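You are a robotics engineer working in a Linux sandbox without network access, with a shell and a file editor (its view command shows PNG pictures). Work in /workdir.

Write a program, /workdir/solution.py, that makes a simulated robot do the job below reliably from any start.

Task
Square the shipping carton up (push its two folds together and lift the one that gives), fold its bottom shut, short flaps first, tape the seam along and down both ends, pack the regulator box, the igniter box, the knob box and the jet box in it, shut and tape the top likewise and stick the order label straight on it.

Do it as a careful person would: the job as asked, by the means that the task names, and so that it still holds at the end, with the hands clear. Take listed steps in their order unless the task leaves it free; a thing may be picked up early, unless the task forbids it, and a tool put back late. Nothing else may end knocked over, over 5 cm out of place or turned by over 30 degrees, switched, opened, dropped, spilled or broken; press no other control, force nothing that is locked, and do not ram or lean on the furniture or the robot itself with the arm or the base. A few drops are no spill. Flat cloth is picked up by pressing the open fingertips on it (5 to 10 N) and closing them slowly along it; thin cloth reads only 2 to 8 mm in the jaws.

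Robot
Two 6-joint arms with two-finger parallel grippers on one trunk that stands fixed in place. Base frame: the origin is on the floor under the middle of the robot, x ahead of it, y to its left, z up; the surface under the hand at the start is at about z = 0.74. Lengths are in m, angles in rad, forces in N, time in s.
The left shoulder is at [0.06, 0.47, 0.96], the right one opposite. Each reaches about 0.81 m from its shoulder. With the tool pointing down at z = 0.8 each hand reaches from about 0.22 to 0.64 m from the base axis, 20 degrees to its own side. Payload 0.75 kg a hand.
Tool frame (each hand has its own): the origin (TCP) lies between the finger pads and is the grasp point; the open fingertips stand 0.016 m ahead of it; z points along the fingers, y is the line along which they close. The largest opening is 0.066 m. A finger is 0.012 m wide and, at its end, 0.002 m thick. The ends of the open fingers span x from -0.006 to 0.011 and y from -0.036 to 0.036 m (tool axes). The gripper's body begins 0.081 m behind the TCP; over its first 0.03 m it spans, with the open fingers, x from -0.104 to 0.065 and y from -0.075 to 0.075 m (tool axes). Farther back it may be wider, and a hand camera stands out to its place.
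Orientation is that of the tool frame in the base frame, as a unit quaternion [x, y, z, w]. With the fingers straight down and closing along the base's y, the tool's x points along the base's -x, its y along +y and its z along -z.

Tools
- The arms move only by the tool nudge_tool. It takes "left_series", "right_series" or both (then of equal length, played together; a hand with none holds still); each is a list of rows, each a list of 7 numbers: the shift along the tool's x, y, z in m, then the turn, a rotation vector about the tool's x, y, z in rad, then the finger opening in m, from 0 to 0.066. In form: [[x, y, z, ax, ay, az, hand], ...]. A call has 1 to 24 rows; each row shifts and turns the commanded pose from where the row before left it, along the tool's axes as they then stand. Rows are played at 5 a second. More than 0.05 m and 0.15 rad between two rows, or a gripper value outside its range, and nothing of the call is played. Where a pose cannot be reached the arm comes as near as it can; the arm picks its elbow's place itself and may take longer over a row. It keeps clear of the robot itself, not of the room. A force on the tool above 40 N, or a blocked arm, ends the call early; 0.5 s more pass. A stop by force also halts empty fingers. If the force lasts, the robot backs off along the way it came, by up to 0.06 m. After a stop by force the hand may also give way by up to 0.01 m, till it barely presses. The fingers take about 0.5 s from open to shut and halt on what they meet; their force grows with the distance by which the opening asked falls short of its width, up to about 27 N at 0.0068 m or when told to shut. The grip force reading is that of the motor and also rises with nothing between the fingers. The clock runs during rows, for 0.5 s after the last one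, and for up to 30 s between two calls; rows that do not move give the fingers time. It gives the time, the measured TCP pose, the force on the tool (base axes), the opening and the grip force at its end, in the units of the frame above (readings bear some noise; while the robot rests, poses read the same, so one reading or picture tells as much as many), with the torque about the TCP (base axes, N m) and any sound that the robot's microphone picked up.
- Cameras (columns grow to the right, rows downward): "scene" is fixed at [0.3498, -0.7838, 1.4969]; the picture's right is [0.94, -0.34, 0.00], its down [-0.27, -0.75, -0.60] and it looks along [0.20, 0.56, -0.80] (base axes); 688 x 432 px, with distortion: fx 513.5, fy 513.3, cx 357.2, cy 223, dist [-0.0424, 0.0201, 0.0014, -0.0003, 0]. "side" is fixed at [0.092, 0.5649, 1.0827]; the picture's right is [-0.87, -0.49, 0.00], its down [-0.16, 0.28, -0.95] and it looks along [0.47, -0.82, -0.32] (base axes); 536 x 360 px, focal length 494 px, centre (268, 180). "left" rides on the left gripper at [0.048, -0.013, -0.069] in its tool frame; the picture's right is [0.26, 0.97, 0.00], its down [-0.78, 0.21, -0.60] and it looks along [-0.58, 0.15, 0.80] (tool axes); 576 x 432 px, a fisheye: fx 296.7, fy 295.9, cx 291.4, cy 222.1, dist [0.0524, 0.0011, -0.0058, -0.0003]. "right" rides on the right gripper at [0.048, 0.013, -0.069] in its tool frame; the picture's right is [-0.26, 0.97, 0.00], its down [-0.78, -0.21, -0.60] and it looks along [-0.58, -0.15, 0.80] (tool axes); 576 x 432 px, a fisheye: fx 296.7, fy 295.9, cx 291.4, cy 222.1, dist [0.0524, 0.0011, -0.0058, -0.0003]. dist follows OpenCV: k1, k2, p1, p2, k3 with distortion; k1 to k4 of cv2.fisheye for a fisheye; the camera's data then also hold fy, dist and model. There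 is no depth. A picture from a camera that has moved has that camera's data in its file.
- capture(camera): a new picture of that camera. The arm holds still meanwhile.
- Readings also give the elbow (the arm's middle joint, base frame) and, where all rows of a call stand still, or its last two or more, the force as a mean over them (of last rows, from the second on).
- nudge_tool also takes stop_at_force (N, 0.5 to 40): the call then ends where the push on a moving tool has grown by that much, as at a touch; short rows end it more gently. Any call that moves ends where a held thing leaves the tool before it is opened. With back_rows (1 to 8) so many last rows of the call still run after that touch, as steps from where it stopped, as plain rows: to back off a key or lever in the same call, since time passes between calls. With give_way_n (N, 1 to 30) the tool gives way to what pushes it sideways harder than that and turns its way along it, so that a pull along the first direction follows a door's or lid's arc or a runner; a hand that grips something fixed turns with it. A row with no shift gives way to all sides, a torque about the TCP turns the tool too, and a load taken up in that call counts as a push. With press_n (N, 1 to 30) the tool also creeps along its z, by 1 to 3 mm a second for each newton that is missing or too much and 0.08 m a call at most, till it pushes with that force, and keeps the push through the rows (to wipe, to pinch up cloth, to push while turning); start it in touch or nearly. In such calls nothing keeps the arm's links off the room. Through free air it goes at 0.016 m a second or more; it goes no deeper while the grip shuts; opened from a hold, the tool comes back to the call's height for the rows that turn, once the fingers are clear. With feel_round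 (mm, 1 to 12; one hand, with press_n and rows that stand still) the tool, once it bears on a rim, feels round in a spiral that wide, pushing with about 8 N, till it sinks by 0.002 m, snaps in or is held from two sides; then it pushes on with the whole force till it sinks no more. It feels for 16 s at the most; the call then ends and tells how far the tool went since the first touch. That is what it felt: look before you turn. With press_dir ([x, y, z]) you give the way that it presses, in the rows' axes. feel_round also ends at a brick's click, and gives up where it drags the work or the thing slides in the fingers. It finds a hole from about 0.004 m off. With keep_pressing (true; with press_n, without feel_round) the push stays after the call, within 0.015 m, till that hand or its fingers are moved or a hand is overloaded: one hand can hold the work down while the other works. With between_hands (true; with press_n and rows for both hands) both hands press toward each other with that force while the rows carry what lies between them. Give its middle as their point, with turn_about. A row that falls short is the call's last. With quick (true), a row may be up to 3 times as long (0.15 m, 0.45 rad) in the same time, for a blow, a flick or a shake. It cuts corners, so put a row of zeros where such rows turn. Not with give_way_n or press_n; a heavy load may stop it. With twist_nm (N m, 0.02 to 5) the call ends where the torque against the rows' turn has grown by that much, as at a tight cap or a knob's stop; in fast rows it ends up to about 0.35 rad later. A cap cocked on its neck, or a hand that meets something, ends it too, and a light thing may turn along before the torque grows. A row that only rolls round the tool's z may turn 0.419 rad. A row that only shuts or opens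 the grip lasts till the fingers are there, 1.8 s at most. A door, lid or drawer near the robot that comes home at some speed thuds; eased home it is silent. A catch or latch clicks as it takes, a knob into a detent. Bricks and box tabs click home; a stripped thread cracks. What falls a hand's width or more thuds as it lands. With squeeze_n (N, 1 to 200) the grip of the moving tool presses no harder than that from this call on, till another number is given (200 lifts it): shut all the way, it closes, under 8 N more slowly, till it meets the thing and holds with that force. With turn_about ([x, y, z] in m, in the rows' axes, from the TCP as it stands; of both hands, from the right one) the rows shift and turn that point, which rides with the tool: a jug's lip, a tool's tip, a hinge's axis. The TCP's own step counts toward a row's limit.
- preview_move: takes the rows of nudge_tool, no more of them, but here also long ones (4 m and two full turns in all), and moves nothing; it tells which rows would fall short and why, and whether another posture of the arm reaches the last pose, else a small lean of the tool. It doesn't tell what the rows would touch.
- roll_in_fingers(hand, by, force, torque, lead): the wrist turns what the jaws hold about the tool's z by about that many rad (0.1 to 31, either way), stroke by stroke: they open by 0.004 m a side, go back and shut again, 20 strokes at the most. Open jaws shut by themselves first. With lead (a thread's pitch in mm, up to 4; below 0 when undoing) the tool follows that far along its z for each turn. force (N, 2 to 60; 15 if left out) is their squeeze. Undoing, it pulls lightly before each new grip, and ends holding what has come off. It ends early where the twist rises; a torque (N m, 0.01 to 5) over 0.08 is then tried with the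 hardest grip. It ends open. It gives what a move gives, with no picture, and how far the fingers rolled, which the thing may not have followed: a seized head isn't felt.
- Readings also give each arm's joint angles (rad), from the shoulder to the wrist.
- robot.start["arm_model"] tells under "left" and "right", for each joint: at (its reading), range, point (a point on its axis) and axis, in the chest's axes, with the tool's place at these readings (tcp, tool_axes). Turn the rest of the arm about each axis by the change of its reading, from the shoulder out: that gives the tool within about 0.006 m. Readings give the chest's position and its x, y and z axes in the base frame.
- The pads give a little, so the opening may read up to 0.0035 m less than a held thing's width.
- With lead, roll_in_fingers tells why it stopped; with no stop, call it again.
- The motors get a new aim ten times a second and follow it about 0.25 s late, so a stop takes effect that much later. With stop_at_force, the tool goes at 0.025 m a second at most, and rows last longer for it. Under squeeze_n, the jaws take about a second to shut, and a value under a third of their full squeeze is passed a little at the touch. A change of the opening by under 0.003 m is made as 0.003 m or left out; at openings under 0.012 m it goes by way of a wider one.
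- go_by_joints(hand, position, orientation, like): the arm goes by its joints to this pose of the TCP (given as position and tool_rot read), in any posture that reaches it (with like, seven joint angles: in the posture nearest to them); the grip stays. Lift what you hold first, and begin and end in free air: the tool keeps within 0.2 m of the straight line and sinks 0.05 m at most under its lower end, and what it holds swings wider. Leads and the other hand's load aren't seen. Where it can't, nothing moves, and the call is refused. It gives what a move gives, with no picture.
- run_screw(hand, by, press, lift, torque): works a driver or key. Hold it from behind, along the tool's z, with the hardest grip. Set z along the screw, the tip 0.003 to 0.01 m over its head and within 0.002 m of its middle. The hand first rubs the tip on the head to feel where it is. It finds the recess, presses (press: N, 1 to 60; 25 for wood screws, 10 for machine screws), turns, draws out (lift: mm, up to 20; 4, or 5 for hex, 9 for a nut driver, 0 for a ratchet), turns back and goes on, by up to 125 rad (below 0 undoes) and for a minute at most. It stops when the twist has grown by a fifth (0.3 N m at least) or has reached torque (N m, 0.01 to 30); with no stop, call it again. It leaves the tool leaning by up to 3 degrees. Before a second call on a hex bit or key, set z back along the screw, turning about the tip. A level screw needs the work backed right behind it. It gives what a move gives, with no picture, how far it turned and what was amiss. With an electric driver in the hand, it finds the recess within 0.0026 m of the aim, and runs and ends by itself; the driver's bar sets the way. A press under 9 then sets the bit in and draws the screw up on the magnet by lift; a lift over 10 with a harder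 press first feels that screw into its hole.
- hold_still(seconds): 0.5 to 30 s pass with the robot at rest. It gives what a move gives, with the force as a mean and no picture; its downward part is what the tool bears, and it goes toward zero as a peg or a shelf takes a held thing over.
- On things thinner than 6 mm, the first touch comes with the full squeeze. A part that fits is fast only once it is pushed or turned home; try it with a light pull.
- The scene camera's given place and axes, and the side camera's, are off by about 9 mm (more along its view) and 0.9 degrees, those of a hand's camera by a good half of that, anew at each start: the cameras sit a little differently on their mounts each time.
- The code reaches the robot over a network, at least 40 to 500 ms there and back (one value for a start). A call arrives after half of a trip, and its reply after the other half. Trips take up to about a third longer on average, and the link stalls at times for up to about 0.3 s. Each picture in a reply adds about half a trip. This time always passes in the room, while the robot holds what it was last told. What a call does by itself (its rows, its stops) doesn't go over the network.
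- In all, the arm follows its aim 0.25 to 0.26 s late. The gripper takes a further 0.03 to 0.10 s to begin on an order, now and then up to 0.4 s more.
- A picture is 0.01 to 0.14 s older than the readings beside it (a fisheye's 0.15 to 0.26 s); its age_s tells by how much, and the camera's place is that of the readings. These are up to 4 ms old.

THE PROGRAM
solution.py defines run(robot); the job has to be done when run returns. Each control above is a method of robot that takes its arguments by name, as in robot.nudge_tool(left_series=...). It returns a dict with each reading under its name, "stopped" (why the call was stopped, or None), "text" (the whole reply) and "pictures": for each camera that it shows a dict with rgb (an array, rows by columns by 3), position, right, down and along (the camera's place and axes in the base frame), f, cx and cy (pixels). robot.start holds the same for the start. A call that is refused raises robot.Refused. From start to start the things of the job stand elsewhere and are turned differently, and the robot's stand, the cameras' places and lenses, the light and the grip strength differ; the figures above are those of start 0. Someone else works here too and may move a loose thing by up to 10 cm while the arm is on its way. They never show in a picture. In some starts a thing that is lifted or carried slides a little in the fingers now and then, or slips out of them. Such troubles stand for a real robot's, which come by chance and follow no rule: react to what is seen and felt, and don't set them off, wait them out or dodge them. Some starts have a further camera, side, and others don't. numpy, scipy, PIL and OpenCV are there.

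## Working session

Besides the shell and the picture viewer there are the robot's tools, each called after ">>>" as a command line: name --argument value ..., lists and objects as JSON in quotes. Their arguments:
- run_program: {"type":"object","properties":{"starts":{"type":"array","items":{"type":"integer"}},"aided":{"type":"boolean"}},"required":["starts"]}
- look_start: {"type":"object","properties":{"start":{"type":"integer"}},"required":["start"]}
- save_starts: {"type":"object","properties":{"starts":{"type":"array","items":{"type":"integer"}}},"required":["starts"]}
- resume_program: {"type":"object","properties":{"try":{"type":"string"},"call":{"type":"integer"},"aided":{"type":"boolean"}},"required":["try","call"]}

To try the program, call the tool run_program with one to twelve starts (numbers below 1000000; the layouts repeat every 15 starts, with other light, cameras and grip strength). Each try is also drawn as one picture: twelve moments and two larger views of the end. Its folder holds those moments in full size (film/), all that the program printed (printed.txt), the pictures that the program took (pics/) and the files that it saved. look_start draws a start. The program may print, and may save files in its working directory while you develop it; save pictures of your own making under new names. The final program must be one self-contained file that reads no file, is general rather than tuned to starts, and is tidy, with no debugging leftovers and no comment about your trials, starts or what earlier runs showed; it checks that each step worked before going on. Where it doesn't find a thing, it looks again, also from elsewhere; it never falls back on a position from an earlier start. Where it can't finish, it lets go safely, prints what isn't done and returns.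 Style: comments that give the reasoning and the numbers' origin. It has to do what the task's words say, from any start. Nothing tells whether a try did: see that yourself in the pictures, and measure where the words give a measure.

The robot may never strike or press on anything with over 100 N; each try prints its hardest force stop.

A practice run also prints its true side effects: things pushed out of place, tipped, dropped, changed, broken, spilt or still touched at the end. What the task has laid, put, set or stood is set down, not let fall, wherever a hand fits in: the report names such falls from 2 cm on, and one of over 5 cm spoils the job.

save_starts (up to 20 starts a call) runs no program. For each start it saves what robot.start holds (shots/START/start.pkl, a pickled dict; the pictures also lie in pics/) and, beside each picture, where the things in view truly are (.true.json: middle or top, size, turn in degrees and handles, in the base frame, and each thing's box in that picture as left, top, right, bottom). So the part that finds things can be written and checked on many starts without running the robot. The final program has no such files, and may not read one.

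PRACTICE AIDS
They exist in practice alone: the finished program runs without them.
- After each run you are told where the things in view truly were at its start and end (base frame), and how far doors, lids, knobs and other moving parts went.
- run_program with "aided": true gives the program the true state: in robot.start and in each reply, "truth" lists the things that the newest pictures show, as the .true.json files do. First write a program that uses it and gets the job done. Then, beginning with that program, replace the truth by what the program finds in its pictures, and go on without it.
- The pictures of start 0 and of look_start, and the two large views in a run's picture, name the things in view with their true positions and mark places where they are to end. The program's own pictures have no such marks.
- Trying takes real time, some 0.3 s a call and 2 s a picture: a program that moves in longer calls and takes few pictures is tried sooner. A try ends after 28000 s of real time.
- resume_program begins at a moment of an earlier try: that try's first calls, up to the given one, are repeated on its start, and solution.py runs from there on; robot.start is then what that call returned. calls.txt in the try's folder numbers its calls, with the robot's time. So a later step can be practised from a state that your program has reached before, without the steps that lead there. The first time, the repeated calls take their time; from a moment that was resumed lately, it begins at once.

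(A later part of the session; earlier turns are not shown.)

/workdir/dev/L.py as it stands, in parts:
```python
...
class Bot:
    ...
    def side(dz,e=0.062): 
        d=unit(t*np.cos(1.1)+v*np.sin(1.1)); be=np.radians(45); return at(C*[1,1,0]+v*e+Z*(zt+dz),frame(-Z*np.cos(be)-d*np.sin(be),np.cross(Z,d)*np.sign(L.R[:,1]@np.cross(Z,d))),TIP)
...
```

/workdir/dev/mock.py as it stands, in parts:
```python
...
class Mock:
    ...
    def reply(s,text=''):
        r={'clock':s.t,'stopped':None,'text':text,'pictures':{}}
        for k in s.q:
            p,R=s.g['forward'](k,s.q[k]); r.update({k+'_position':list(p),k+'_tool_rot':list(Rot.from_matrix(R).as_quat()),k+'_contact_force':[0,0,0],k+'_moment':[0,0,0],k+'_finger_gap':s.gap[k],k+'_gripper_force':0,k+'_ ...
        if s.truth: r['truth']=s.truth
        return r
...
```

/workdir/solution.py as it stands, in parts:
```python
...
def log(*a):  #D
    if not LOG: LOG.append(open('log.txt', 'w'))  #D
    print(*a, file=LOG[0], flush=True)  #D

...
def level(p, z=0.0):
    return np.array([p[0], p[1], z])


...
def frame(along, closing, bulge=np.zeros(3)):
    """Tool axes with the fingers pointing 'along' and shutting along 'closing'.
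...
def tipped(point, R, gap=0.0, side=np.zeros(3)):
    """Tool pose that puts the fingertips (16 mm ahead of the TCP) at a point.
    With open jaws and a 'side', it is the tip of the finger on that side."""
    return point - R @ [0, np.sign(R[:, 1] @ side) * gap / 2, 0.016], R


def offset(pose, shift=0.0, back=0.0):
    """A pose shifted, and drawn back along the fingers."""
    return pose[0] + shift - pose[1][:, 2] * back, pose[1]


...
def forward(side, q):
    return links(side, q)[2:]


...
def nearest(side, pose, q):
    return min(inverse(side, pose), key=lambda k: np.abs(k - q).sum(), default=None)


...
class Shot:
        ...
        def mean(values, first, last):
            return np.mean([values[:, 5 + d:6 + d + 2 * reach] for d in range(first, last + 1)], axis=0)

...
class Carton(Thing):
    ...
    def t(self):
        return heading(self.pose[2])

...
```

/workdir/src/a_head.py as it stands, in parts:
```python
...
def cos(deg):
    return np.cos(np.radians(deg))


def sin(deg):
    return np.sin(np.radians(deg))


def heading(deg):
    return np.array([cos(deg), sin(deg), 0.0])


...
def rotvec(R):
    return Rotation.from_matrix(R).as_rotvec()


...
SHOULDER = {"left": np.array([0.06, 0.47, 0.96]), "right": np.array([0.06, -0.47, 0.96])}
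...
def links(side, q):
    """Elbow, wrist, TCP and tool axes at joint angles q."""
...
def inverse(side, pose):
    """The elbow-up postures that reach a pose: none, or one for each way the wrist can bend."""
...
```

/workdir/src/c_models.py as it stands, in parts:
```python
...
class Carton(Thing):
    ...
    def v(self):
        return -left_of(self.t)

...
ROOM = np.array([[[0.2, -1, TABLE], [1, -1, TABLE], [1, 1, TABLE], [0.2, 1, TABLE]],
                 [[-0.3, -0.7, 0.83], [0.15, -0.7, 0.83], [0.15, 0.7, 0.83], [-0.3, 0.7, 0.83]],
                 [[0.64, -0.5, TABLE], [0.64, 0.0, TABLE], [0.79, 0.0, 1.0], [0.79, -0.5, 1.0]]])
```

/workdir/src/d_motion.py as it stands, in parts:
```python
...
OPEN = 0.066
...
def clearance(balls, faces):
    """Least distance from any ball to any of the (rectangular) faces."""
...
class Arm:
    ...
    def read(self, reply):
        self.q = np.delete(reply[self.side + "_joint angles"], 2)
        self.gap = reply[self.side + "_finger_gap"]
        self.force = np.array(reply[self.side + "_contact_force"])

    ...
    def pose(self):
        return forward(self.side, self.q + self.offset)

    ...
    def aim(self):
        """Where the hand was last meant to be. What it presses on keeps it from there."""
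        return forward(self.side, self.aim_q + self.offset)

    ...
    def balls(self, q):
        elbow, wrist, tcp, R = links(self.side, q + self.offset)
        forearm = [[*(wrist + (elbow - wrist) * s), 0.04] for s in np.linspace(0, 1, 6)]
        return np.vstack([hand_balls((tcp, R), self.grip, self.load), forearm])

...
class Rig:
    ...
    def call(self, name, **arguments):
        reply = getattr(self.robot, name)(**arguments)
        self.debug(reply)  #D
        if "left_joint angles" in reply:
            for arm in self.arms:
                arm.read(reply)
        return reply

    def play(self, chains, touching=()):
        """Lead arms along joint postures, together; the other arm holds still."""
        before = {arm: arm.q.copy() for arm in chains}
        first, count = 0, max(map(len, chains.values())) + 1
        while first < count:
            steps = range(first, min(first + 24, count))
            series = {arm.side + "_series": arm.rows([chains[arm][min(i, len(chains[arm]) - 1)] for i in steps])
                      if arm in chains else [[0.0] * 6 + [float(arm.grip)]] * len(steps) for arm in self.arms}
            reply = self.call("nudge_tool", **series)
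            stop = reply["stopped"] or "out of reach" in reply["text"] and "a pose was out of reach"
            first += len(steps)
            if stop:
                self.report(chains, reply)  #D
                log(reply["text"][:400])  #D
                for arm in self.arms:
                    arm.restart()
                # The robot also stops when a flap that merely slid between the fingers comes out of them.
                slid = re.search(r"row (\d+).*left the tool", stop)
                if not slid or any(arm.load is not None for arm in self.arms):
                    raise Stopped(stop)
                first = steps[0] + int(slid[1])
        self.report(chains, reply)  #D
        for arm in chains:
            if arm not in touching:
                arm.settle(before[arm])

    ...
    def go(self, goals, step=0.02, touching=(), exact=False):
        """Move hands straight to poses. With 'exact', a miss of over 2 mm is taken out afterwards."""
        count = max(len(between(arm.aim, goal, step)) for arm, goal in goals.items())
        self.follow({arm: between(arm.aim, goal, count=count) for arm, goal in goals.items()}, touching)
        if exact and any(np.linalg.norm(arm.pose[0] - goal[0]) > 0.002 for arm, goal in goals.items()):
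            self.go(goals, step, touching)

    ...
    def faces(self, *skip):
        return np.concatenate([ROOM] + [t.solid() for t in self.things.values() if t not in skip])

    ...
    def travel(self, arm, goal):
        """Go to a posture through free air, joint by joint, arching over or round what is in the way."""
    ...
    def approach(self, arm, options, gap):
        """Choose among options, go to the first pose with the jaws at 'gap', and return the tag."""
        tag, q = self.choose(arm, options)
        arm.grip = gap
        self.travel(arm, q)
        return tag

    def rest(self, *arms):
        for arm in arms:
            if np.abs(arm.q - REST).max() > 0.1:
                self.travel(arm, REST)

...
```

>>> run_program --starts '[3,12,13,0]' --aided true

```text
start 3: the program ran to its end; ended at 210 s after 104 calls; force stops 0; side effects: none; picture: runs/064_start3/film.png
truly, at the start (base frame, m): shipping carton middle [0.454, -0.134, 0.742], turned -90.0 degrees; regulator box middle [0.306, 0.097, 0.759], turned -164.0 degrees; shipping carton inside top [0.409, -0.134, 0.828], turned -90.0 degrees; igniter box middle [0.399, 0.242, 0.755], turned -28.0 degrees; knob box middle [0.455, 0.037, 0.759], turned 141.0 degrees; jet box middle [0.523, 0.246, 0.753], turned -146.0 degrees; order label middle [0.574, 0.142, 0.815], turned -90.0 degrees; shipping carton front bottom flap middle [0.36, -0.134, 0.742], turned to 0.0 degrees (shut 90.0, open 0.0); shipping carton left bottom flap middle [0.364, -0.098, 0.749], turned to 0.0 degrees (shut 90.0, open 0.0); shipping carton back bottom flap middle [0.36, -0.303, 0.752], turned to 0.0 degrees (shut 90.0, open 0.0); shipping carton left wall middle [0.454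, -0.098, 0.749], turned to 2.0 degrees (shut 90.0, open 0.0); shipping carton back wall middle [0.454, -0.303, 0.752], turned to 178.0 degrees (shut 90.0, open 0.0); shipping carton right bottom flap middle [0.364, -0.339, 0.745], turned to -0.0 degrees (shut 90.0, open 0.0); shipping carton right wall middle [0.454, -0.339, 0.745], turned to 2.0 degrees (shut 90.0, open 0.0); shipping carton front top flap middle [0.548, -0.134, 0.742], turned to 0.0 degrees (shut 90.0, open 0.0); shipping carton left top flap middle [0.544, -0.098, 0.749], turned to 0.0 degrees (shut 90.0, open 0.0)
truly, at the end (base frame, m): shipping carton middle [0.441, -0.133, 0.742], turned -87.0 degrees; regulator box middle [0.31, 0.196, 0.759], turned 0.0 degrees; shipping carton inside top [0.397, -0.135, 0.828], turned -87.0 degrees; igniter box middle [0.399, 0.242, 0.755], turned -28.0 degrees; knob box middle [0.461, 0.167, 0.759], turned -149.0 degrees; jet box middle [0.523, 0.246, 0.753], turned -146.0 degrees; order label middle [0.574, 0.142, 0.815], turned -90.0 degrees; shipping carton back wall middle [0.449, -0.302, 0.752], turned to 178.0 degrees (shut 90.0, open 0.0); shipping carton left wall middle [0.439, -0.098, 0.749], turned to 2.0 degrees (shut 90.0, open 0.0); shipping carton front bottom flap middle [0.347, -0.137, 0.742], turned to 0.1 degrees (shut 90.0, open 0.0); shipping carton front top flap middle [0.535, -0.128, 0.742], turned to 0.0 degrees (shut 90.0, open 0.0); shipping carton back bottom flap middle [0.355, -0.307, 0.752], turned to 0.0 degrees (shut 90.0, open 0.0); shipping carton right wall middle [0.451, -0.338, 0.745], turned to 2.0 degrees (shut 90.0, open 0.0); shipping carton back top flap middle [0.543, -0.298, 0.752], turned to 0.0 degrees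 (shut 90.0, open 0.0); shipping carton left bottom flap middle [0.35, -0.102, 0.749], turned to 0.0 degrees (shut 90.0, open 0.0); shipping carton left top flap middle [0.529, -0.093, 0.749], turned to 0.0 degrees (shut 90.0, open 0.0)
truly, parts that move: shipping carton front bottom flap turns from 90 (shut) to 0 (open) degrees: 0 at the start, 0 to 0.1 on the way, 0.1 at the end; shipping carton left bottom flap turns from 90 (shut) to 0 (open) degrees: 0 at the start, 0 to 0 on the way, 0 at the end; shipping carton back bottom flap turns from 90 (shut) to 0 (open) degrees: 0 at the start, 0 to 0 on the way, 0 at the end; shipping carton left wall turns from 90 (shut) to 0 (open) degrees: 2 at the start, 2 to 2 on the way, 2 at the end; shipping carton back wall turns from 90 (shut) to 0 (open) degrees: 178 at the start, 178 to 178 on the way, 178 at the end; shipping carton right bottom flap turns from 90 (shut) to 0 (open) degrees: -0 at the start, -0 to -0 on the way, 0 at the end; shipping carton right wall turns from 90 (shut) to 0 (open) degrees: 2 at the start, 2 to 2 on the way, 2 at the end; shipping carton front top flap turns from 90 (shut) to 0 (open) degrees: 0 at the start, 0 to 0 on the way, 0 at the end
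Not done from 'square_up' on: the carton cannot be slid within reach

start 12: the program ran to its end; ended at 103 s after 47 calls; force stops 0; side effects: none; picture: runs/064_start12/film.png
truly, at the start (base frame, m): shipping carton middle [0.383, -0.103, 0.742], turned -81.0 degrees; regulator box middle [0.384, 0.077, 0.759], turned -101.0 degrees; shipping carton inside top [0.339, -0.11, 0.828], turned -81.0 degrees; igniter box middle [0.414, 0.276, 0.755], turned -82.0 degrees; knob box middle [0.55, 0.029, 0.759], turned 5.0 degrees; jet box middle [0.409, 0.191, 0.753], turned -116.0 degrees; order label middle [0.572, 0.134, 0.815], turned -88.0 degrees; shipping carton left wall middle [0.377, -0.068, 0.749], turned to 2.0 degrees (shut 90.0, open 0.0); shipping carton left bottom flap middle [0.289, -0.082, 0.749], turned to 0.0 degrees (shut 90.0, open 0.0); shipping carton front bottom flap middle [0.29, -0.118, 0.742], turned to 0.0 degrees (shut 90.0, open 0.0); shipping carton left top flap middle [0.466, -0.054, 0.749], turned to 0.0 degrees (shut 90.0, open 0.0); shipping carton front top flap middle [0.476, -0.088, 0.742], turned to 0.0 degrees (shut 90.0, open 0.0); shipping carton back wall middle [0.41, -0.27, 0.752], turned to 178.0 degrees (shut 90.0, open 0.0); shipping carton back bottom flap middle [0.318, -0.285, 0.752], turned to 0.0 degrees (shut 90.0, open 0.0); shipping carton back top flap middle [0.503, -0.255, 0.752], turned to 0.0 degrees (shut 90.0, open 0.0); label feeder middle [0.598, 0.135, 0.777], turned -88.0 degrees
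truly, at the end (base frame, m): shipping carton middle [0.383, -0.103, 0.742], turned -81.0 degrees; regulator box middle [0.384, 0.077, 0.759], turned -101.0 degrees; shipping carton inside top [0.339, -0.11, 0.828], turned -81.0 degrees; igniter box middle [0.414, 0.276, 0.755], turned -82.0 degrees; knob box middle [0.55, 0.029, 0.759], turned 5.0 degrees; jet box middle [0.409, 0.191, 0.753], turned -116.0 degrees; order label middle [0.572, 0.134, 0.815], turned -88.0 degrees; rack post middle [0.489, 0.493, 0.806], turned -90.0 degrees; rack post middle [0.489, 0.443, 0.806], turned -90.0 degrees; brass thumb nut middle [0.36, 0.493, 0.761], turned -90.0 degrees; brass thumb nut middle [0.416, 0.493, 0.761], turned -90.0 degrees; brass thumb nut middle [0.304, 0.493, 0.761], turned -90.0 degrees; red tape gun middle [0.483, -0.569, 0.769], turned -8.0 degrees
truly, parts that move: shipping carton left wall turns from 90 (shut) to 0 (open) degrees: 2 at the start, 2 to 2 on the way, 2 at the end; shipping carton left bottom flap turns from 90 (shut) to 0 (open) degrees: 0 at the start, 0 to 0 on the way, 0 at the end; shipping carton front bottom flap turns from 90 (shut) to 0 (open) degrees: 0 at the start, 0 to 0 on the way, 0 at the end; shipping carton left top flap turns from 90 (shut) to 0 (open) degrees: 0 at the start, 0 to 0 on the way, 0 at the end; shipping carton front top flap turns from 90 (shut) to 0 (open) degrees: 0 at the start, 0 to 0 on the way, 0 at the end; shipping carton back wall turns from 90 (shut) to 0 (open) degrees: 178 at the start, 178 to 178 on the way, 178 at the end; shipping carton back bottom flap turns from 90 (shut) to 0 (open) degrees: 0 at the start, 0 to 0 on the way, 0 at the end; shipping carton back top flap turns from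 90 (shut) to 0 (open) degrees: 0 at the start, 0 to 0 on the way, 0 at the end
Not done from 'make_room' on: the boxes cannot be laid ready

start 13: the program ran to its end; ended at 170 s after 78 calls; force stops 0; side effects: sp igniter is still touched; picture: runs/064_start13/film.png
truly, at the start (base frame, m): shipping carton middle [0.497, -0.247, 0.742], turned -107.0 degrees; regulator box middle [0.402, -0.04, 0.759], turned -92.0 degrees; shipping carton inside top [0.454, -0.234, 0.828], turned -107.0 degrees; igniter box middle [0.379, 0.078, 0.755], turned 89.0 degrees; knob box middle [0.462, 0.196, 0.759], turned 114.0 degrees; jet box middle [0.562, 0.179, 0.753], turned 103.0 degrees; order label middle [0.575, 0.039, 0.815], turned -98.0 degrees; shipping carton back bottom flap middle [0.359, -0.383, 0.752], turned to 0.0 degrees (shut 90.0, open 0.0); shipping carton front bottom flap middle [0.407, -0.22, 0.742], turned to 0.0 degrees (shut 90.0, open 0.0); shipping carton back wall middle [0.449, -0.41, 0.752], turned to 178.0 degrees (shut 90.0, open 0.0); shipping carton left bottom flap middle [0.421, -0.188, 0.749], turned to 0.0 degrees (shut 90.0, open 0.0); shipping carton right bottom flap middle [0.353, -0.418, 0.745], turned to -0.0 degrees (shut 90.0, open 0.0); shipping carton left wall middle [0.507, -0.213, 0.749], turned to 2.0 degrees (shut 90.0, open 0.0); shipping carton right wall middle [0.439, -0.444, 0.745], turned to 2.0 degrees (shut 90.0, open 0.0); label feeder middle [0.6, 0.036, 0.777], turned -98.0 degrees; rack post middle [0.489, 0.343, 0.806], turned -90.0 degrees
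truly, at the end (base frame, m): shipping carton middle [0.497, -0.247, 0.742], turned -107.0 degrees; regulator box middle [0.353, 0.16, 0.759], turned -90.0 degrees; shipping carton inside top [0.454, -0.234, 0.828], turned -107.0 degrees; igniter box middle [0.326, 0.233, 0.756], turned -92.0 degrees; knob box middle [0.462, 0.196, 0.759], turned 114.0 degrees; jet box middle [0.562, 0.179, 0.753], turned 103.0 degrees; order label middle [0.575, 0.039, 0.815], turned -98.0 degrees; brass thumb nut middle [0.304, 0.393, 0.761], turned -90.0 degrees; parts board middle [0.399, 0.369, 0.753], turned -90.0 degrees; brass thumb nut middle [0.36, 0.393, 0.761], turned -90.0 degrees; brass thumb nut middle [0.416, 0.393, 0.761], turned -90.0 degrees; rack post middle [0.489, 0.343, 0.806], turned -90.0 degrees; short burner tube middle [0.39, 0.464, 0.749], turned -89.0 degrees; rack post middle [0.489, 0.393, 0.806], turned -90.0 degrees; short burner tube middle [0.39, 0.524, 0.749], turned -90.0 degrees; short heat tent middle [0.579, 0.439, 0.75], turned 1.0 degrees
truly, parts that move: shipping carton back bottom flap turns from 90 (shut) to 0 (open) degrees: 0 at the start, 0 to 0 on the way, 0 at the end; shipping carton front bottom flap turns from 90 (shut) to 0 (open) degrees: 0 at the start, 0 to 0 on the way, 0 at the end; shipping carton back wall turns from 90 (shut) to 0 (open) degrees: 178 at the start, 178 to 178 on the way, 178 at the end; shipping carton left bottom flap turns from 90 (shut) to 0 (open) degrees: 0 at the start, 0 to 0 on the way, 0 at the end; shipping carton right bottom flap turns from 90 (shut) to 0 (open) degrees: -0 at the start, -0 to -0 on the way, -0 at the end; shipping carton left wall turns from 90 (shut) to 0 (open) degrees: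 2 at the start, 2 to 2 on the way, 2 at the end; shipping carton right wall turns from 90 (shut) to 0 (open) degrees: 2 at the start, 2 to 2 on the way, 2 at the end; shipping carton back top flap turns from 90 (shut) to 0 (open) degrees: 0 at the start, 0 to 0 on the way, 0 at the end
Not done from 'make_room' on: a pose was out of reach

start 0: the program ran to its end; ended at 103 s after 47 calls; force stops 0; side effects: none; picture: runs/064_start0/film.png
truly, at the start (base frame, m): shipping carton middle [0.57, -0.259, 0.742], turned -93.0 degrees; regulator box middle [0.443, 0.027, 0.759], turned 161.0 degrees; shipping carton inside top [0.526, -0.256, 0.828], turned -93.0 degrees; igniter box middle [0.352, 0.095, 0.755], turned -6.0 degrees; knob box middle [0.566, -0.071, 0.759], turned -98.0 degrees; jet box middle [0.452, 0.194, 0.753], turned 140.0 degrees; order label middle [0.542, 0.068, 0.815], turned -92.0 degrees; shipping carton left bottom flap middle [0.482, -0.219, 0.749], turned to 0.0 degrees (shut 90.0, open 0.0); shipping carton front bottom flap middle [0.476, -0.254, 0.742], turned to 0.0 degrees (shut 90.0, open 0.0); shipping carton left wall middle [0.572, -0.224, 0.749], turned to 2.0 degrees (shut 90.0, open 0.0); shipping carton back bottom flap middle [0.467, -0.423, 0.752], turned to 0.0 degrees (shut 90.0, open 0.0); label feeder middle [0.568, 0.068, 0.777], turned -92.0 degrees; shipping carton right bottom flap middle [0.469, -0.459, 0.745], turned to -0.0 degrees (shut 90.0, open 0.0); shipping carton back wall middle [0.561, -0.428, 0.752], turned to 178.0 degrees (shut 90.0, open 0.0); shipping carton left top flap middle [0.662, -0.229, 0.749], turned to 0.0 degrees (shut 90.0, open 0.0); shipping carton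 front top flap middle [0.664, -0.264, 0.742], turned to 0.0 degrees (shut 90.0, open 0.0)
truly, at the end (base frame, m): shipping carton middle [0.57, -0.259, 0.742], turned -93.0 degrees; regulator box middle [0.443, 0.027, 0.759], turned 161.0 degrees; shipping carton inside top [0.526, -0.256, 0.828], turned -93.0 degrees; igniter box middle [0.352, 0.095, 0.755], turned -6.0 degrees; knob box middle [0.566, -0.071, 0.759], turned -98.0 degrees; jet box middle [0.452, 0.194, 0.753], turned 140.0 degrees; order label middle [0.542, 0.068, 0.815], turned -92.0 degrees; rack post middle [0.539, 0.393, 0.806], turned -90.0 degrees
truly, parts that move: shipping carton left bottom flap turns from 90 (shut) to 0 (open) degrees: 0 at the start, 0 to 0 on the way, 0 at the end; shipping carton front bottom flap turns from 90 (shut) to 0 (open) degrees: 0 at the start, 0 to 0 on the way, 0 at the end; shipping carton left wall turns from 90 (shut) to 0 (open) degrees: 2 at the start, 2 to 2 on the way, 2 at the end; shipping carton back bottom flap turns from 90 (shut) to 0 (open) degrees: 0 at the start, 0 to 0 on the way, 0 at the end; shipping carton right bottom flap turns from 90 (shut) to 0 (open) degrees: -0 at the start, -0 to -0 on the way, -0 at the end; shipping carton back wall turns from 90 (shut) to 0 (open) degrees: 178 at the start, 178 to 178 on the way, 178 at the end; shipping carton left top flap turns from 90 (shut) to 0 (open) degrees: 0 at the start, 0 to 0 on the way, 0 at the end; shipping carton front top flap turns from 90 (shut) to 0 (open) degrees: 0 at the start, 0 to 0 on the way, 0 at the end
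Not done from 'make_room' on: the boxes cannot be laid ready
```

```bash
cd /workdir && RUN=064_start3 dev/lg . 150 | sed -n '/STEP 2/,$p' | grep -v travel; RUN=064_start12 dev/lg 'edges|arrang' | head -4; RUN=064_start0 dev/lg 'edges|arrang' | head -5;  RUN=064_start13 dev/lg . 420 | tail -8
```

```text
STEP 2 square_up
159 r [0.42 -0.24 0.969] miss [0 1 -1] [-1 0 0] F [-7 -5 -3] g 65.9
shot 19 right [0.51 0.38 1.35 0.13 1.56 -0.07]
 locate carton [0.97 172] [0.445 -0.132 -89.666] moved [-0.532 0.063 0.128]
squaring at [0.445 -0.132 -89.666] None
164 r [0.445 -0.216 0.811] miss [0 1 0] [0 0 0] F [3 1 2] g 65.9
171 r [0.435 -0.214 0.809] miss [-1 -1 -1] [0 1 0] F [0 -2 -5] g 65.9
173 r [0.408 -0.237 0.968] miss [-1 -1 -1] [0 0 0] F [-1 0 -4] g 65.9
shot 20 right [0.52 0.35 1.4 0.14 1.55 -0.08]
 locate carton [0.98 192] [0.438 -0.132 -88.663] moved [22.824 -1.757 -12.663]
squaring at [0.438 -0.132 -88.663] None
178 r [0.444 -0.216 0.813] miss [4 0 3] [0 0 0] F [2 0 2] g 65.9
184 r [0.433 -0.213 0.808] miss [-3 0 -2] [0 0 0] F [-1 -1 -3] g 65.9
186 r [0.406 -0.238 0.968] miss [-4 -3 -1] [0 0 0] F [-1 0 -4] g 65.9
shot 21 right [0.52 0.34 1.41 0.14 1.54 -0.08]
 locate carton [0.98 177] [0.432 -0.133 -88.436] moved [17.388 -3.304 -12.436]
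squaring at [0.432 -0.133 -88.436] None
191 r [0.436 -0.217 0.811] miss [2 1 0] [0 0 0] F [2 1 2] g 65.9
197 r [0.434 -0.211 0.808] miss [-2 1 -2] [0 0 0] F [-1 -1 -5] g 65.9
199 r [0.408 -0.235 0.966] miss [-2 1 -3] [0 0 0] F [-1 0 -4] g 65.9
shot 22 right [0.53 0.35 1.4 0.14 1.54 -0.07]
 locate carton [0.99 184] [0.434 -0.13 -87.721] moved [18.789 -0.287 -11.721]
squaring at [0.434 -0.13 -87.721] None
204 r [0.437 -0.216 0.811] miss [0 -1 1] [0 0 0] F [2 1 2] g 65.9
210 r [0.435 -0.212 0.811] miss [-1 0 0] [0 0 0] F [0 -2 -5] g 65.9
TROUBLE the carton cannot be slid within reach
edges 0.25999999999999995 0.36400000000000016
arrangement 0 8 1
arrangement 1 8 1
arrangement 2 8 1
edges 0.304 0.26800000000000007
arrangement 0 8 2
arrangement 1 8 2
arrangement 2 8 2
arrangement 3 8 2
left_contact_force: [1.0, 0.2, 5.3]
left_moment: [0.22, 0.16, 0.06]
left_finger_gap: 0.0443
left_gripper_force: 22.2
left_joint angles: [0.892, 0.305, 0.0, 2.337, -0.513, 0.344, -1.7]
left_elbow: [0.1519, 0.356, 1.2279]
left hand out of reach, approached as far as the arm can: row 4 (row 4: the arm woul
TROUBLE a pose was out of reach
```

```bash
cd /workdir && python3 - <<'E'
s=open('src/d_motion.py').read()
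s=s.replace('log(reply["text"][:400])  #D','log(*[l[:300] for l in reply["text"].split("\\n") if "reach" in l or "stopped" in l], [a.q.round(2) for a in chains])  #D')
open('src/d_motion.py','w').write(s)
E
RUN=064_start3 dev/lg SAVED; RUN=064_start13 dev/lg . 200 | tail -22 | head -14; grep -rh "the arm would" runs/*/log.txt runs/*/printed.txt | sed 's/.*the arm would/the arm would/' | cut -c1-160 | sort | uniq -c | sort -rn | head; cat dev/cfg
cat > dev/x1.py <<'E'
def exp(rig):
    arm,c=rig.right,rig.things['carton']
    def T(): rig.call("hold_still",seconds=0.5); r=rig.call("capture",camera="scene"); t=rig.now['carton']; return np.array([*t['centre'][:2],t['yaw']])
    p=c.faces().mean((0,1)); R=frame(-Z,Y)
    rig.approach(arm,[(0,[tipped(p+Z*0.05,R)],None)],OPEN)
    for gap,depth,d in ((OPEN,0.012,-X*0.04),(OPEN,0.024,X*0.04),(0,0.012,-X*0.04),(0,0.024,X*0.04),(0.02,0.02,Y*0.03)):
        arm.grip=gap; rig.go({arm:tipped(p+Z*0.02,R)}); a=T()
        rig.go({arm:tipped(p-Z*depth,R)},0.008,[arm]); h=arm.pose[0]; rig.go({arm:tipped(p-Z*depth+d,R)},0.005,[arm]); h=arm.pose[0]-h; F=arm.force
        rig.go({arm:tipped(p+Z*0.02+d,R)},0.008); b=T(); log('DRAG',gap,depth,d,'hand',h,F,'carton',b-a); p=p+level(b-a)
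    # self collision probe
    arm=rig.left; rig.rest(rig.right); rig.things={}
    q=np.array([0.892,0.305,2.337,-0.513,0.344,-1.7]); P=forward('left',q); q0=nearest('left',offset(P,Z*0.1),q); rig.travel(arm,q0)
    Rm=arm.aim[1]
    r=rig.robot.preview_move(left_series=[[*map(float,Rm.T@(-Z*0.02)),0,0,0,0.04]]*6); log('PREV',P[0],r['text'][:900])
STEPS=[exp]*3
E
dev/cfg "('064',1)" 2 dev/x1.py; tail -32 solution.py | head -12
```

```text
SAVED 0 064_start3 call 47
SAVED 1 064_start3 call 79
148 l [0.408 0.085 0.805] miss [2 3 0] [0 0 0] F [2 -2 2] g 65.6
149 l [0.404 0.083 0.801] miss [-2 1 -3] [1 0 0] F [-3 3 2] g 65.6
151 l [0.399 0.078 0.769] miss [-1 -4 3] [-1 0 0] F [0 0 1] g 65.6
jaws [('l', 44.3)]
156 l [0.425 0.083 0.865] miss [4 1 2] [0 -1 0] F [-2 3 -3] g 44.3
travel left [1 0 2.3 -0.3 0.7 -1.9] [0 0 0] 0.014
163 l [0.267 0.242 0.861] miss [-1 2 -2] [0 0 0] F [4 -4 -2] g 44.3
164 l [0.268 0.239 0.862] miss [0 -1 0] [0 0 0] F [-1 0 -5] g 44.3
167 l [0.287 0.24 0.78] miss [-2 0 0] [0 0 0] F [-3 4 3] g 44.3
168 l [0.291 0.24 0.781] miss [1 0 0] [0 0 0] F [-3 5 1] g 44.3
170 l [0.292 0.238 0.77] miss [2 -2 6] [0 0 0] F [1 0 5] g 44.3 SHORT
clock: 169.6
left_position: [0.2927, 0.2345, 0.7718]
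left_tool_rot: [0.991, 0.04, 0.125, 0.029]
      2 the arm would meet the robot's body; short by 0.009 m and 0.0 rad; no clear posture reaches the last pose from here)
      1 the arm would meet the robot's body; short by 0.022 m and 0.0 rad; no clear posture reaches the last pose from here; it does with the tool turned by [-
      1 the arm would meet the robot's body; short by 0.022 m and 0.0 rad; no clear posture reaches the last pose from here)
      1 the arm would meet the robot's body; short by 0.021 m and 0.0 rad; no clear posture reaches the last pose from here; it does with the tool turned b
      1 the arm would meet the robot's body; short by 0.02 m and 0.017 rad)
      1 the arm would meet the robot's body; short by 0.02 m and 0.0 rad; no clear posture reaches the last pose from here)
      1 the arm would meet the robot's body; short by 0.019 m and 0.175 rad; no clear posture reaches the last pose from here; it does with the tool turned by [-0.14, 0
      1 the arm would meet the robot's body; short by 0.015 m and 0.052 rad)
      1 the arm would meet the robot's body; short by 0.013 m and 0.0 rad; no clear posture reaches the last pose from here; it does with the t
      1 the arm would meet the robot's body; short by 0.011 m and 0.0 rad; no clear posture reaches the last pose from here)
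#!/bin/bash
# cfg RESUME LAST [extra files]
cd /workdir; echo "RESUME, LAST = $1, $2  #D" > /tmp/cfg.py; shift; shift; dev/build /tmp/cfg.py "$@"


def run(robot):
    rig = Rig(robot)
    first = rig.resume()  #D
    for i, step in enumerate(STEPS):
        if not first <= i <= LAST: continue  #D
        log("STEP", i, step.__name__)  #D
        try:
            step(rig)
        except Trouble as trouble:
            print(f"Not done from '{step.__name__}' on: {trouble}")
```

>>> resume_program --try "064_start3" --call 79 --aided true

```text
start 3: the program crashed; ended at 164 s after 5 calls; force stops 0; side effects: none; picture: runs/065_start3/film.png
truly, at the start (base frame, m): shipping carton middle [0.454, -0.134, 0.742], turned -90.0 degrees; regulator box middle [0.306, 0.097, 0.759], turned -164.0 degrees; shipping carton inside top [0.409, -0.134, 0.828], turned -90.0 degrees; igniter box middle [0.399, 0.242, 0.755], turned -28.0 degrees; knob box middle [0.455, 0.037, 0.759], turned 141.0 degrees; jet box middle [0.523, 0.246, 0.753], turned -146.0 degrees; order label middle [0.574, 0.142, 0.815], turned -90.0 degrees; shipping carton front bottom flap middle [0.36, -0.134, 0.742], turned to 0.0 degrees (shut 90.0, open 0.0); shipping carton left bottom flap middle [0.364, -0.098, 0.749], turned to 0.0 degrees (shut 90.0, open 0.0); shipping carton back bottom flap middle [0.36, -0.303, 0.752], turned to 0.0 degrees (shut 90.0, open 0.0); shipping carton left wall middle [0.454, -0.098, 0.749], turned to 2.0 degrees (shut 90.0, open 0.0); shipping carton back wall middle [0.454, -0.303, 0.752], turned to 178.0 degrees (shut 90.0, open 0.0); shipping carton right bottom flap middle [0.364, -0.339, 0.745], turned to -0.0 degrees (shut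 90.0, open 0.0); shipping carton right wall middle [0.454, -0.339, 0.745], turned to 2.0 degrees (shut 90.0, open 0.0); shipping carton front top flap middle [0.548, -0.134, 0.742], turned to 0.0 degrees (shut 90.0, open 0.0); shipping carton left top flap middle [0.544, -0.098, 0.749], turned to 0.0 degrees (shut 90.0, open 0.0)
truly, at the end (base frame, m): shipping carton middle [0.454, -0.134, 0.742], turned -90.0 degrees; regulator box middle [0.31, 0.196, 0.759], turned 0.0 degrees; shipping carton inside top [0.409, -0.134, 0.828], turned -90.0 degrees; igniter box middle [0.399, 0.242, 0.755], turned -28.0 degrees; knob box middle [0.461, 0.167, 0.759], turned -149.0 degrees; jet box middle [0.523, 0.246, 0.753], turned -146.0 degrees; order label middle [0.574, 0.142, 0.815], turned -90.0 degrees; shipping carton back wall middle [0.454, -0.303, 0.752], turned to 178.0 degrees (shut 90.0, open 0.0); shipping carton left wall middle [0.454, -0.098, 0.749], turned to 2.0 degrees (shut 90.0, open 0.0); shipping carton right wall middle [0.454, -0.339, 0.745], turned to 2.0 degrees (shut 90.0, open 0.0); shipping carton front bottom flap middle [0.36, -0.134, 0.742], turned to 0.0 degrees (shut 90.0, open 0.0); shipping carton back bottom flap middle [0.36, -0.303, 0.752], turned to 0.0 degrees (shut 90.0, open 0.0); shipping carton front top flap middle [0.548, -0.134, 0.742], turned to 0.0 degrees (shut 90.0, open 0.0); shipping carton back top flap middle [0.548, -0.303, 0.752], turned to 0.0 degrees (shut 90.0, open 0.0); shipping carton left bottom flap middle [0.364, -0.098, 0.749], turned to 0.0 degrees (shut 90.0, open 0.0); shipping carton left top flap middle [0.544, -0.098, 0.749], turned to 0.0 degrees (shut 90.0, open 0.0)
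truly, parts that move: shipping carton front bottom flap turns from 90 (shut) to 0 (open) degrees: 0 at the start, 0 to 0 on the way, 0 at the end; shipping carton left bottom flap turns from 90 (shut) to 0 (open) degrees: 0 at the start, 0 to 0 on the way, 0 at the end; shipping carton back bottom flap turns from 90 (shut) to 0 (open) degrees: 0 at the start, 0 to 0 on the way, 0 at the end; shipping carton left wall turns from 90 (shut) to 0 (open) degrees: 2 at the start, 2 to 2 on the way, 2 at the end; shipping carton back wall turns from 90 (shut) to 0 (open) degrees: 178 at the start, 178 to 178 on the way, 178 at the end; shipping carton right bottom flap turns from 90 (shut) to 0 (open) degrees: -0 at the start, -0 to -0 on the way, -0 at the end; shipping carton right wall turns from 90 (shut) to 0 (open) degrees: 2 at the start, 2 to 2 on the way, 2 at the end; shipping carton front top flap turns from 90 (shut) to 0 (open) degrees: 0 at the start, 0 to 0 on the way, 0 at the end
Traceback (most recent call last):
  File "solution.py", line 1744, in run
    step(rig)
    ~~~~^^^^^
  File "solution.py", line 1758, in exp
    arm.grip=gap; rig.go({arm:tipped(p+Z*0.02,R)}); a=T()
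                                                      ~^^
  File "solution.py", line 1754, in T
    def T(): rig.call("hold_still",seconds=0.5); r=rig.call("capture",camera="scene"); t=rig.now['carton']; return np.array([*t['centre'][:2],t['yaw']])
                                                                                         ~~~~~~~^^^^^^^^^^
KeyError: 'carton'
```

```bash
cd /workdir && dev/lg 'DRAG|PREV|row|TROUB' 700; cat runs/065*/printed.txt | tail -5; RUN=064_start13 dev/lg . 200 | tail -7 | head -5
```

```text
                                                      ~^^
  File "solution.py", line 1754, in T
    def T(): rig.call("hold_still",seconds=0.5); r=rig.call("capture",camera="scene"); t=rig.now['carton']; return np.array([*t['centre'][:2],t['yaw']])
                                                                                         ~~~~~~~^^^^^^^^^^
KeyError: 'carton'
left_moment: [0.22, 0.16, 0.06]
left_finger_gap: 0.0443
left_gripper_force: 22.2
left_joint angles: [0.892, 0.305, 0.0, 2.337, -0.513, 0.344, -1.7]
left_elbow: [0.1519, 0.356, 1.2279]
```

```bash
cd /workdir && sed -i "s/t=rig.now\['carton'\]/t=rig.now['back wall']/" dev/x1.py && dev/cfg "('064',1)" 2 dev/x1.py; tail -1 runs/064_start13/log.txt; grep "out of reach" runs/064_start13/log.txt | head -2
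```

```text
TROUBLE a pose was out of reach
left hand out of reach, approached as far as the arm can: row 4 (row 4: the arm woul
TROUBLE a pose was out of reach
```

>>> resume_program --try "064_start3" --call 79 --aided true

```text
start 3: the program crashed; ended at 164 s after 5 calls; force stops 0; side effects: none; picture: runs/066_start3/film.png
truly, at the start (base frame, m): shipping carton middle [0.454, -0.134, 0.742], turned -90.0 degrees; regulator box middle [0.306, 0.097, 0.759], turned -164.0 degrees; shipping carton inside top [0.409, -0.134, 0.828], turned -90.0 degrees; igniter box middle [0.399, 0.242, 0.755], turned -28.0 degrees; knob box middle [0.455, 0.037, 0.759], turned 141.0 degrees; jet box middle [0.523, 0.246, 0.753], turned -146.0 degrees; order label middle [0.574, 0.142, 0.815], turned -90.0 degrees; shipping carton front bottom flap middle [0.36, -0.134, 0.742], turned to 0.0 degrees (shut 90.0, open 0.0); shipping carton left bottom flap middle [0.364, -0.098, 0.749], turned to 0.0 degrees (shut 90.0, open 0.0); shipping carton back bottom flap middle [0.36, -0.303, 0.752], turned to 0.0 degrees (shut 90.0, open 0.0); shipping carton left wall middle [0.454, -0.098, 0.749], turned to 2.0 degrees (shut 90.0, open 0.0); shipping carton back wall middle [0.454, -0.303, 0.752], turned to 178.0 degrees (shut 90.0, open 0.0); shipping carton right bottom flap middle [0.364, -0.339, 0.745], turned to -0.0 degrees (shut 90.0, open 0.0); shipping carton right wall middle [0.454, -0.339, 0.745], turned to 2.0 degrees (shut 90.0, open 0.0); shipping carton front top flap middle [0.548, -0.134, 0.742], turned to 0.0 degrees (shut 90.0, open 0.0); shipping carton left top flap middle [0.544, -0.098, 0.749], turned to 0.0 degrees (shut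 90.0, open 0.0)
truly, at the end (base frame, m): shipping carton middle [0.454, -0.134, 0.742], turned -90.0 degrees; regulator box middle [0.31, 0.196, 0.759], turned 0.0 degrees; shipping carton inside top [0.409, -0.134, 0.828], turned -90.0 degrees; igniter box middle [0.399, 0.242, 0.755], turned -28.0 degrees; knob box middle [0.461, 0.167, 0.759], turned -149.0 degrees; jet box middle [0.523, 0.246, 0.753], turned -146.0 degrees; order label middle [0.574, 0.142, 0.815], turned -90.0 degrees; shipping carton back wall middle [0.454, -0.303, 0.752], turned to 178.0 degrees (shut 90.0, open 0.0); shipping carton left wall middle [0.454, -0.098, 0.749], turned to 2.0 degrees (shut 90.0, open 0.0); shipping carton right wall middle [0.454, -0.339, 0.745], turned to 2.0 degrees (shut 90.0, open 0.0); shipping carton front bottom flap middle [0.36, -0.134, 0.742], turned to 0.0 degrees (shut 90.0, open 0.0); shipping carton back bottom flap middle [0.36, -0.303, 0.752], turned to 0.0 degrees (shut 90.0, open 0.0); shipping carton front top flap middle [0.548, -0.134, 0.742], turned to 0.0 degrees (shut 90.0, open 0.0); shipping carton back top flap middle [0.548, -0.303, 0.752], turned to 0.0 degrees (shut 90.0, open 0.0); shipping carton left bottom flap middle [0.364, -0.098, 0.749], turned to 0.0 degrees (shut 90.0, open 0.0); shipping carton left top flap middle [0.544, -0.098, 0.749], turned to 0.0 degrees (shut 90.0, open 0.0)
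truly, parts that move: shipping carton front bottom flap turns from 90 (shut) to 0 (open) degrees: 0 at the start, 0 to 0 on the way, 0 at the end; shipping carton left bottom flap turns from 90 (shut) to 0 (open) degrees: 0 at the start, 0 to 0 on the way, 0 at the end; shipping carton back bottom flap turns from 90 (shut) to 0 (open) degrees: 0 at the start, 0 to 0 on the way, 0 at the end; shipping carton left wall turns from 90 (shut) to 0 (open) degrees: 2 at the start, 2 to 2 on the way, 2 at the end; shipping carton back wall turns from 90 (shut) to 0 (open) degrees: 178 at the start, 178 to 178 on the way, 178 at the end; shipping carton right bottom flap turns from 90 (shut) to 0 (open) degrees: -0 at the start, -0 to -0 on the way, -0 at the end; shipping carton right wall turns from 90 (shut) to 0 (open) degrees: 2 at the start, 2 to 2 on the way, 2 at the end; shipping carton front top flap turns from 90 (shut) to 0 (open) degrees: 0 at the start, 0 to 0 on the way, 0 at the end
Traceback (most recent call last):
  File "solution.py", line 1744, in run
    step(rig)
    ~~~~^^^^^
  File "solution.py", line 1758, in exp
    arm.grip=gap; rig.go({arm:tipped(p+Z*0.02,R)}); a=T()
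                                                      ~^^
  File "solution.py", line 1754, in T
    def T(): rig.call("hold_still",seconds=0.5); r=rig.call("capture",camera="scene"); t=rig.now['back wall']; return np.array([*t['centre'][:2],t['yaw']])
                                                                                                                                                 ~^^^^^^^
KeyError: 'yaw'
```

```bash
cd /workdir && dev/lg 'DRAG|PREV|row|TROUB' 700; cat runs/066*/printed.txt | tail -5
```

```text
                                                      ~^^
  File "solution.py", line 1754, in T
    def T(): rig.call("hold_still",seconds=0.5); r=rig.call("capture",camera="scene"); t=rig.now['back wall']; return np.array([*t['centre'][:2],t['yaw']])
                                                                                                                                                 ~^^^^^^^
KeyError: 'yaw'
```

```bash
cd /workdir && python3 - <<'E'
s=open('dev/x1.py').read()
a=s.index("    def T()"); b=s.index("    p=c.faces")
s=s[:a]+'''    def T(): rig.call("hold_still",seconds=0.5); r=rig.call("capture",camera="scene"); return {k:np.array(v['centre']) for k,v in rig.now.items() if 'wall' in k or 'flap' in k}
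'''+s[b:]
s=s.replace("b=T(); log('DRAG',gap,depth,d,'hand',h,F,'carton',b-a); p=p+level(b-a)","b=T(); m=np.array([b[k]-a[k] for k in a if k in b] or [d]); log('DRAG',gap,depth,d,'hand',h,F,'carton',m.mean(0),m.std(0)); p=p+level(m.mean(0))")
open('dev/x1.py','w').write(s)
E
dev/cfg "('064',1)" 2 dev/x1.py
```

```text
(no output)
```

>>> resume_program --try "064_start3" --call 79 --aided true

```text
start 3: the program ran to its end; ended at 175 s after 14 calls; force stops 1, the hardest at 48 N; side effects: spares back is still touched; picture: runs/067_start3/film.png
truly, at the start (base frame, m): shipping carton middle [0.454, -0.134, 0.742], turned -90.0 degrees; regulator box middle [0.306, 0.097, 0.759], turned -164.0 degrees; shipping carton inside top [0.409, -0.134, 0.828], turned -90.0 degrees; igniter box middle [0.399, 0.242, 0.755], turned -28.0 degrees; knob box middle [0.455, 0.037, 0.759], turned 141.0 degrees; jet box middle [0.523, 0.246, 0.753], turned -146.0 degrees; order label middle [0.574, 0.142, 0.815], turned -90.0 degrees; shipping carton front bottom flap middle [0.36, -0.134, 0.742], turned to 0.0 degrees (shut 90.0, open 0.0); shipping carton left bottom flap middle [0.364, -0.098, 0.749], turned to 0.0 degrees (shut 90.0, open 0.0); shipping carton back bottom flap middle [0.36, -0.303, 0.752], turned to 0.0 degrees (shut 90.0, open 0.0); shipping carton left wall middle [0.454, -0.098, 0.749], turned to 2.0 degrees (shut 90.0, open 0.0); shipping carton back wall middle [0.454, -0.303, 0.752], turned to 178.0 degrees (shut 90.0, open 0.0); shipping carton right bottom flap middle [0.364, -0.339, 0.745], turned to -0.0 degrees (shut 90.0, open 0.0); shipping carton right wall middle [0.454, -0.339, 0.745], turned to 2.0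 degrees (shut 90.0, open 0.0); shipping carton front top flap middle [0.548, -0.134, 0.742], turned to 0.0 degrees (shut 90.0, open 0.0); shipping carton left top flap middle [0.544, -0.098, 0.749], turned to 0.0 degrees (shut 90.0, open 0.0)
truly, at the end (base frame, m): shipping carton middle [0.424, -0.132, 0.742], turned -91.0 degrees; regulator box middle [0.31, 0.196, 0.759], turned 0.0 degrees; shipping carton inside top [0.379, -0.13, 0.828], turned -91.0 degrees; igniter box middle [0.399, 0.242, 0.755], turned -28.0 degrees; knob box middle [0.461, 0.167, 0.759], turned -149.0 degrees; jet box middle [0.523, 0.246, 0.753], turned -146.0 degrees; order label middle [0.574, 0.142, 0.815], turned -90.0 degrees; shipping carton back wall middle [0.419, -0.301, 0.752], turned to 178.0 degrees (shut 90.0, open 0.0); shipping carton left wall middle [0.425, -0.096, 0.749], turned to 2.0 degrees (shut 90.0, open 0.0); shipping carton front top flap middle [0.517, -0.134, 0.742], turned to 0.1 degrees (shut 90.0, open 0.0); shipping carton right wall middle [0.419, -0.337, 0.745], turned to 2.0 degrees (shut 90.0, open 0.0); shipping carton back top flap middle [0.513, -0.304, 0.752], turned to 0.0 degrees (shut 90.0, open 0.0); shipping carton front bottom flap middle [0.33, -0.129, 0.742], turned to 0.1 degrees (shut 90.0, open 0.0); shipping carton back bottom flap middle [0.326, -0.299, 0.752], turned to 0.0 degrees (shut 90.0, open 0.0); shipping carton left top flap middle [0.514, -0.099, 0.749], turned to 0.0 degrees (shut 90.0, open 0.0); shipping carton left bottom flap middle [0.335, -0.094, 0.749], turned to 0.0 degrees (shut 90.0, open 0.0)
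truly, parts that move: shipping carton front bottom flap turns from 90 (shut) to 0 (open) degrees: 0 at the start, 0 to 0.1 on the way, 0.1 at the end; shipping carton left bottom flap turns from 90 (shut) to 0 (open) degrees: 0 at the start, 0 to 0 on the way, 0 at the end; shipping carton back bottom flap turns from 90 (shut) to 0 (open) degrees: 0 at the start, 0 to 0 on the way, 0 at the end; shipping carton left wall turns from 90 (shut) to 0 (open) degrees: 2 at the start, 2 to 2 on the way, 2 at the end; shipping carton back wall turns from 90 (shut) to 0 (open) degrees: 178 at the start, 178 to 178 on the way, 178 at the end; shipping carton right bottom flap turns from 90 (shut) to 0 (open) degrees: -0 at the start, -0 to -0 on the way, -0 at the end; shipping carton right wall turns from 90 (shut) to 0 (open) degrees: 2 at the start, 2 to 2 on the way, 2 at the end; shipping carton front top flap turns from 90 (shut) to 0 (open) degrees: 0 at the start, 0 to 0.1 on the way, 0.1 at the end
Not done from 'exp' on: stopped in row 7 (right hand): the force on the tool passed its limit at 48 N (the readings are from after the stop); the commanded pose is now the measured one
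```

```bash
cd /workdir && dev/lg 'DRAG|PREV|row|TROUB' 700; cat runs/067*/printed.txt | tail -5
```

```text
DRAG 0.066 0.012 [-0.04 0 0] hand [-0.027 0.001 0.002] [12.1 3.3 11.1] carton [-0.035 0.001 0] [0.002 0.002 0]
175 r [0.417 -0.214 0.769] miss [6 2 31] [1 -2 -1] F [0 0 3] g 65.6 stopped in row 7 (right hand): the force on the tool passed its limit at 48 N (the reading
stopped in row 7 (right hand): the force on the tool passed its limit at 48 N (the readings are from after the stop); the commanded pose is now the measured one [array([0.6 , 0.59, 1.74, 0.05, 0.76, 0.66])]
TROUBLE stopped in row 7 (right hand): the force on the tool passed its limit at 48 N (the readings are from after the stop); the commanded pose is now the measured one
Not done from 'exp' on: stopped in row 7 (right hand): the force on the tool passed its limit at 48 N (the readings are from after the stop); the commanded pose is now the measured one
```

```bash
cd /workdir && cat > dev/x1.py <<'E'
def exp(rig):
    rig.rest(*rig.arms)
    for arm,cases in ((rig.left,[((0.36,y,z),frame(-Z*cos(t)+X*sin(t),Y,b*X)) for y in (0.1,0.24,0.4) for z in (0.76,0.8,0.85) for t,b in ((15,-1),(30,1))]),
                      (rig.right,[((0.36,y,z),frame(heading(a)*cos(22)-Z*sin(22),Z,b*Y)) for y in (-0.3,-0.2) for z in (0.86,) for a in (-15,10,30,50) for b in (1,-1)])):
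        for p,R in cases:
            p=np.array(p); P=arm.sent; 
            qs=[q for q in inverse(arm.side,(p,R)) if q[4]>0]
            if not qs: continue
            # via the planned postures
            rows=[];prev=P
            for s in np.linspace(0,1,6)[1:]:
                n=forward(arm.side,arm.q+(qs[0]-arm.q)*s); rows.append([*map(float,prev[1].T@(n[0]-prev[0])),*map(float,rotvec(prev[1].T@n[1])),0.05]); prev=n
            rows+=[[*map(float,R.T@(-X*0.01)),0,0,0,0.05]]*19
            t=rig.robot.preview_move(**{arm.side+'_series':rows})['text']
            m=re.search(r'row (\d+): ([^;]*); short by ([\d.]+)',t)
            if not m: log('PREV',arm.side[0],p,R[:,2].round(1),'?',t[:150]); continue
            k=int(m[1])-5; e=(p-X*(0.01*k-float(m[3])),R); q=nearest(arm.side,e,qs[0])
            if q is None: log('PREV none',k,m[2]); continue
            B=arm.balls(q); cl=[clearance(b[None],ROOM[1:2]) for b in B]; i=int(np.argmin(cl))
            log('PREV',arm.side[0],e[0],k,m[2][14:30],'ball',i,B[i][:3].round(2),round(cl[i],3),'wr',round(np.linalg.norm(links(arm.side,q)[1]-SHOULDER[arm.side]),3),q.round(1))
STEPS=[exp]*3
E
dev/cfg "('064',1)" 2 dev/x1.py
```

```text
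(no output)
```

>>> resume_program --try "064_start3" --call 79

```text
start 3: the program ran to its end; ended at 163 s after 34 calls; force stops 0; side effects: none; picture: runs/068_start3/film.png
truly, at the start (base frame, m): shipping carton middle [0.454, -0.134, 0.742], turned -90.0 degrees; regulator box middle [0.306, 0.097, 0.759], turned -164.0 degrees; shipping carton inside top [0.409, -0.134, 0.828], turned -90.0 degrees; igniter box middle [0.399, 0.242, 0.755], turned -28.0 degrees; knob box middle [0.455, 0.037, 0.759], turned 141.0 degrees; jet box middle [0.523, 0.246, 0.753], turned -146.0 degrees; order label middle [0.574, 0.142, 0.815], turned -90.0 degrees; shipping carton front bottom flap middle [0.36, -0.134, 0.742], turned to 0.0 degrees (shut 90.0, open 0.0); shipping carton left bottom flap middle [0.364, -0.098, 0.749], turned to 0.0 degrees (shut 90.0, open 0.0); shipping carton back bottom flap middle [0.36, -0.303, 0.752], turned to 0.0 degrees (shut 90.0, open 0.0); shipping carton left wall middle [0.454, -0.098, 0.749], turned to 2.0 degrees (shut 90.0, open 0.0); shipping carton back wall middle [0.454, -0.303, 0.752], turned to 178.0 degrees (shut 90.0, open 0.0); shipping carton right bottom flap middle [0.364, -0.339, 0.745], turned to -0.0 degrees (shut 90.0, open 0.0); shipping carton right wall middle [0.454, -0.339, 0.745], turned to 2.0 degrees (shut 90.0, open 0.0); shipping carton front top flap middle [0.548, -0.134, 0.742], turned to 0.0 degrees (shut 90.0, open 0.0); shipping carton left top flap middle [0.544, -0.098, 0.749], turned to 0.0 degrees (shut 90.0, open 0.0)
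truly, at the end (base frame, m): shipping carton middle [0.454, -0.134, 0.742], turned -90.0 degrees; regulator box middle [0.31, 0.196, 0.759], turned 0.0 degrees; shipping carton inside top [0.409, -0.134, 0.828], turned -90.0 degrees; igniter box middle [0.399, 0.242, 0.755], turned -28.0 degrees; knob box middle [0.461, 0.167, 0.759], turned -149.0 degrees; jet box middle [0.523, 0.246, 0.753], turned -146.0 degrees; order label middle [0.574, 0.142, 0.815], turned -90.0 degrees; rack post middle [0.489, 0.493, 0.806], turned -90.0 degrees; rack post middle [0.489, 0.443, 0.806], turned -90.0 degrees; brass thumb nut middle [0.36, 0.493, 0.761], turned -90.0 degrees; brass thumb nut middle [0.416, 0.493, 0.761], turned -90.0 degrees; brass thumb nut middle [0.304, 0.493, 0.761], turned -90.0 degrees; red tape gun middle [0.473, -0.56, 0.769], turned 10.0 degrees
truly, parts that move: shipping carton front bottom flap turns from 90 (shut) to 0 (open) degrees: 0 at the start, 0 to 0 on the way, 0 at the end; shipping carton left bottom flap turns from 90 (shut) to 0 (open) degrees: 0 at the start, 0 to 0 on the way, 0 at the end; shipping carton back bottom flap turns from 90 (shut) to 0 (open) degrees: 0 at the start, 0 to 0 on the way, 0 at the end; shipping carton left wall turns from 90 (shut) to 0 (open) degrees: 2 at the start, 2 to 2 on the way, 2 at the end; shipping carton back wall turns from 90 (shut) to 0 (open) degrees: 178 at the start, 178 to 178 on the way, 178 at the end; shipping carton right bottom flap turns from 90 (shut) to 0 (open) degrees: -0 at the start, -0 to -0 on the way, -0 at the end; shipping carton right wall turns from 90 (shut) to 0 (open) degrees: 2 at the start, 2 to 2 on the way, 2 at the end; shipping carton front top flap turns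 from 90 (shut) to 0 (open) degrees: 0 at the start, 0 to 0 on the way, 0 at the end
```

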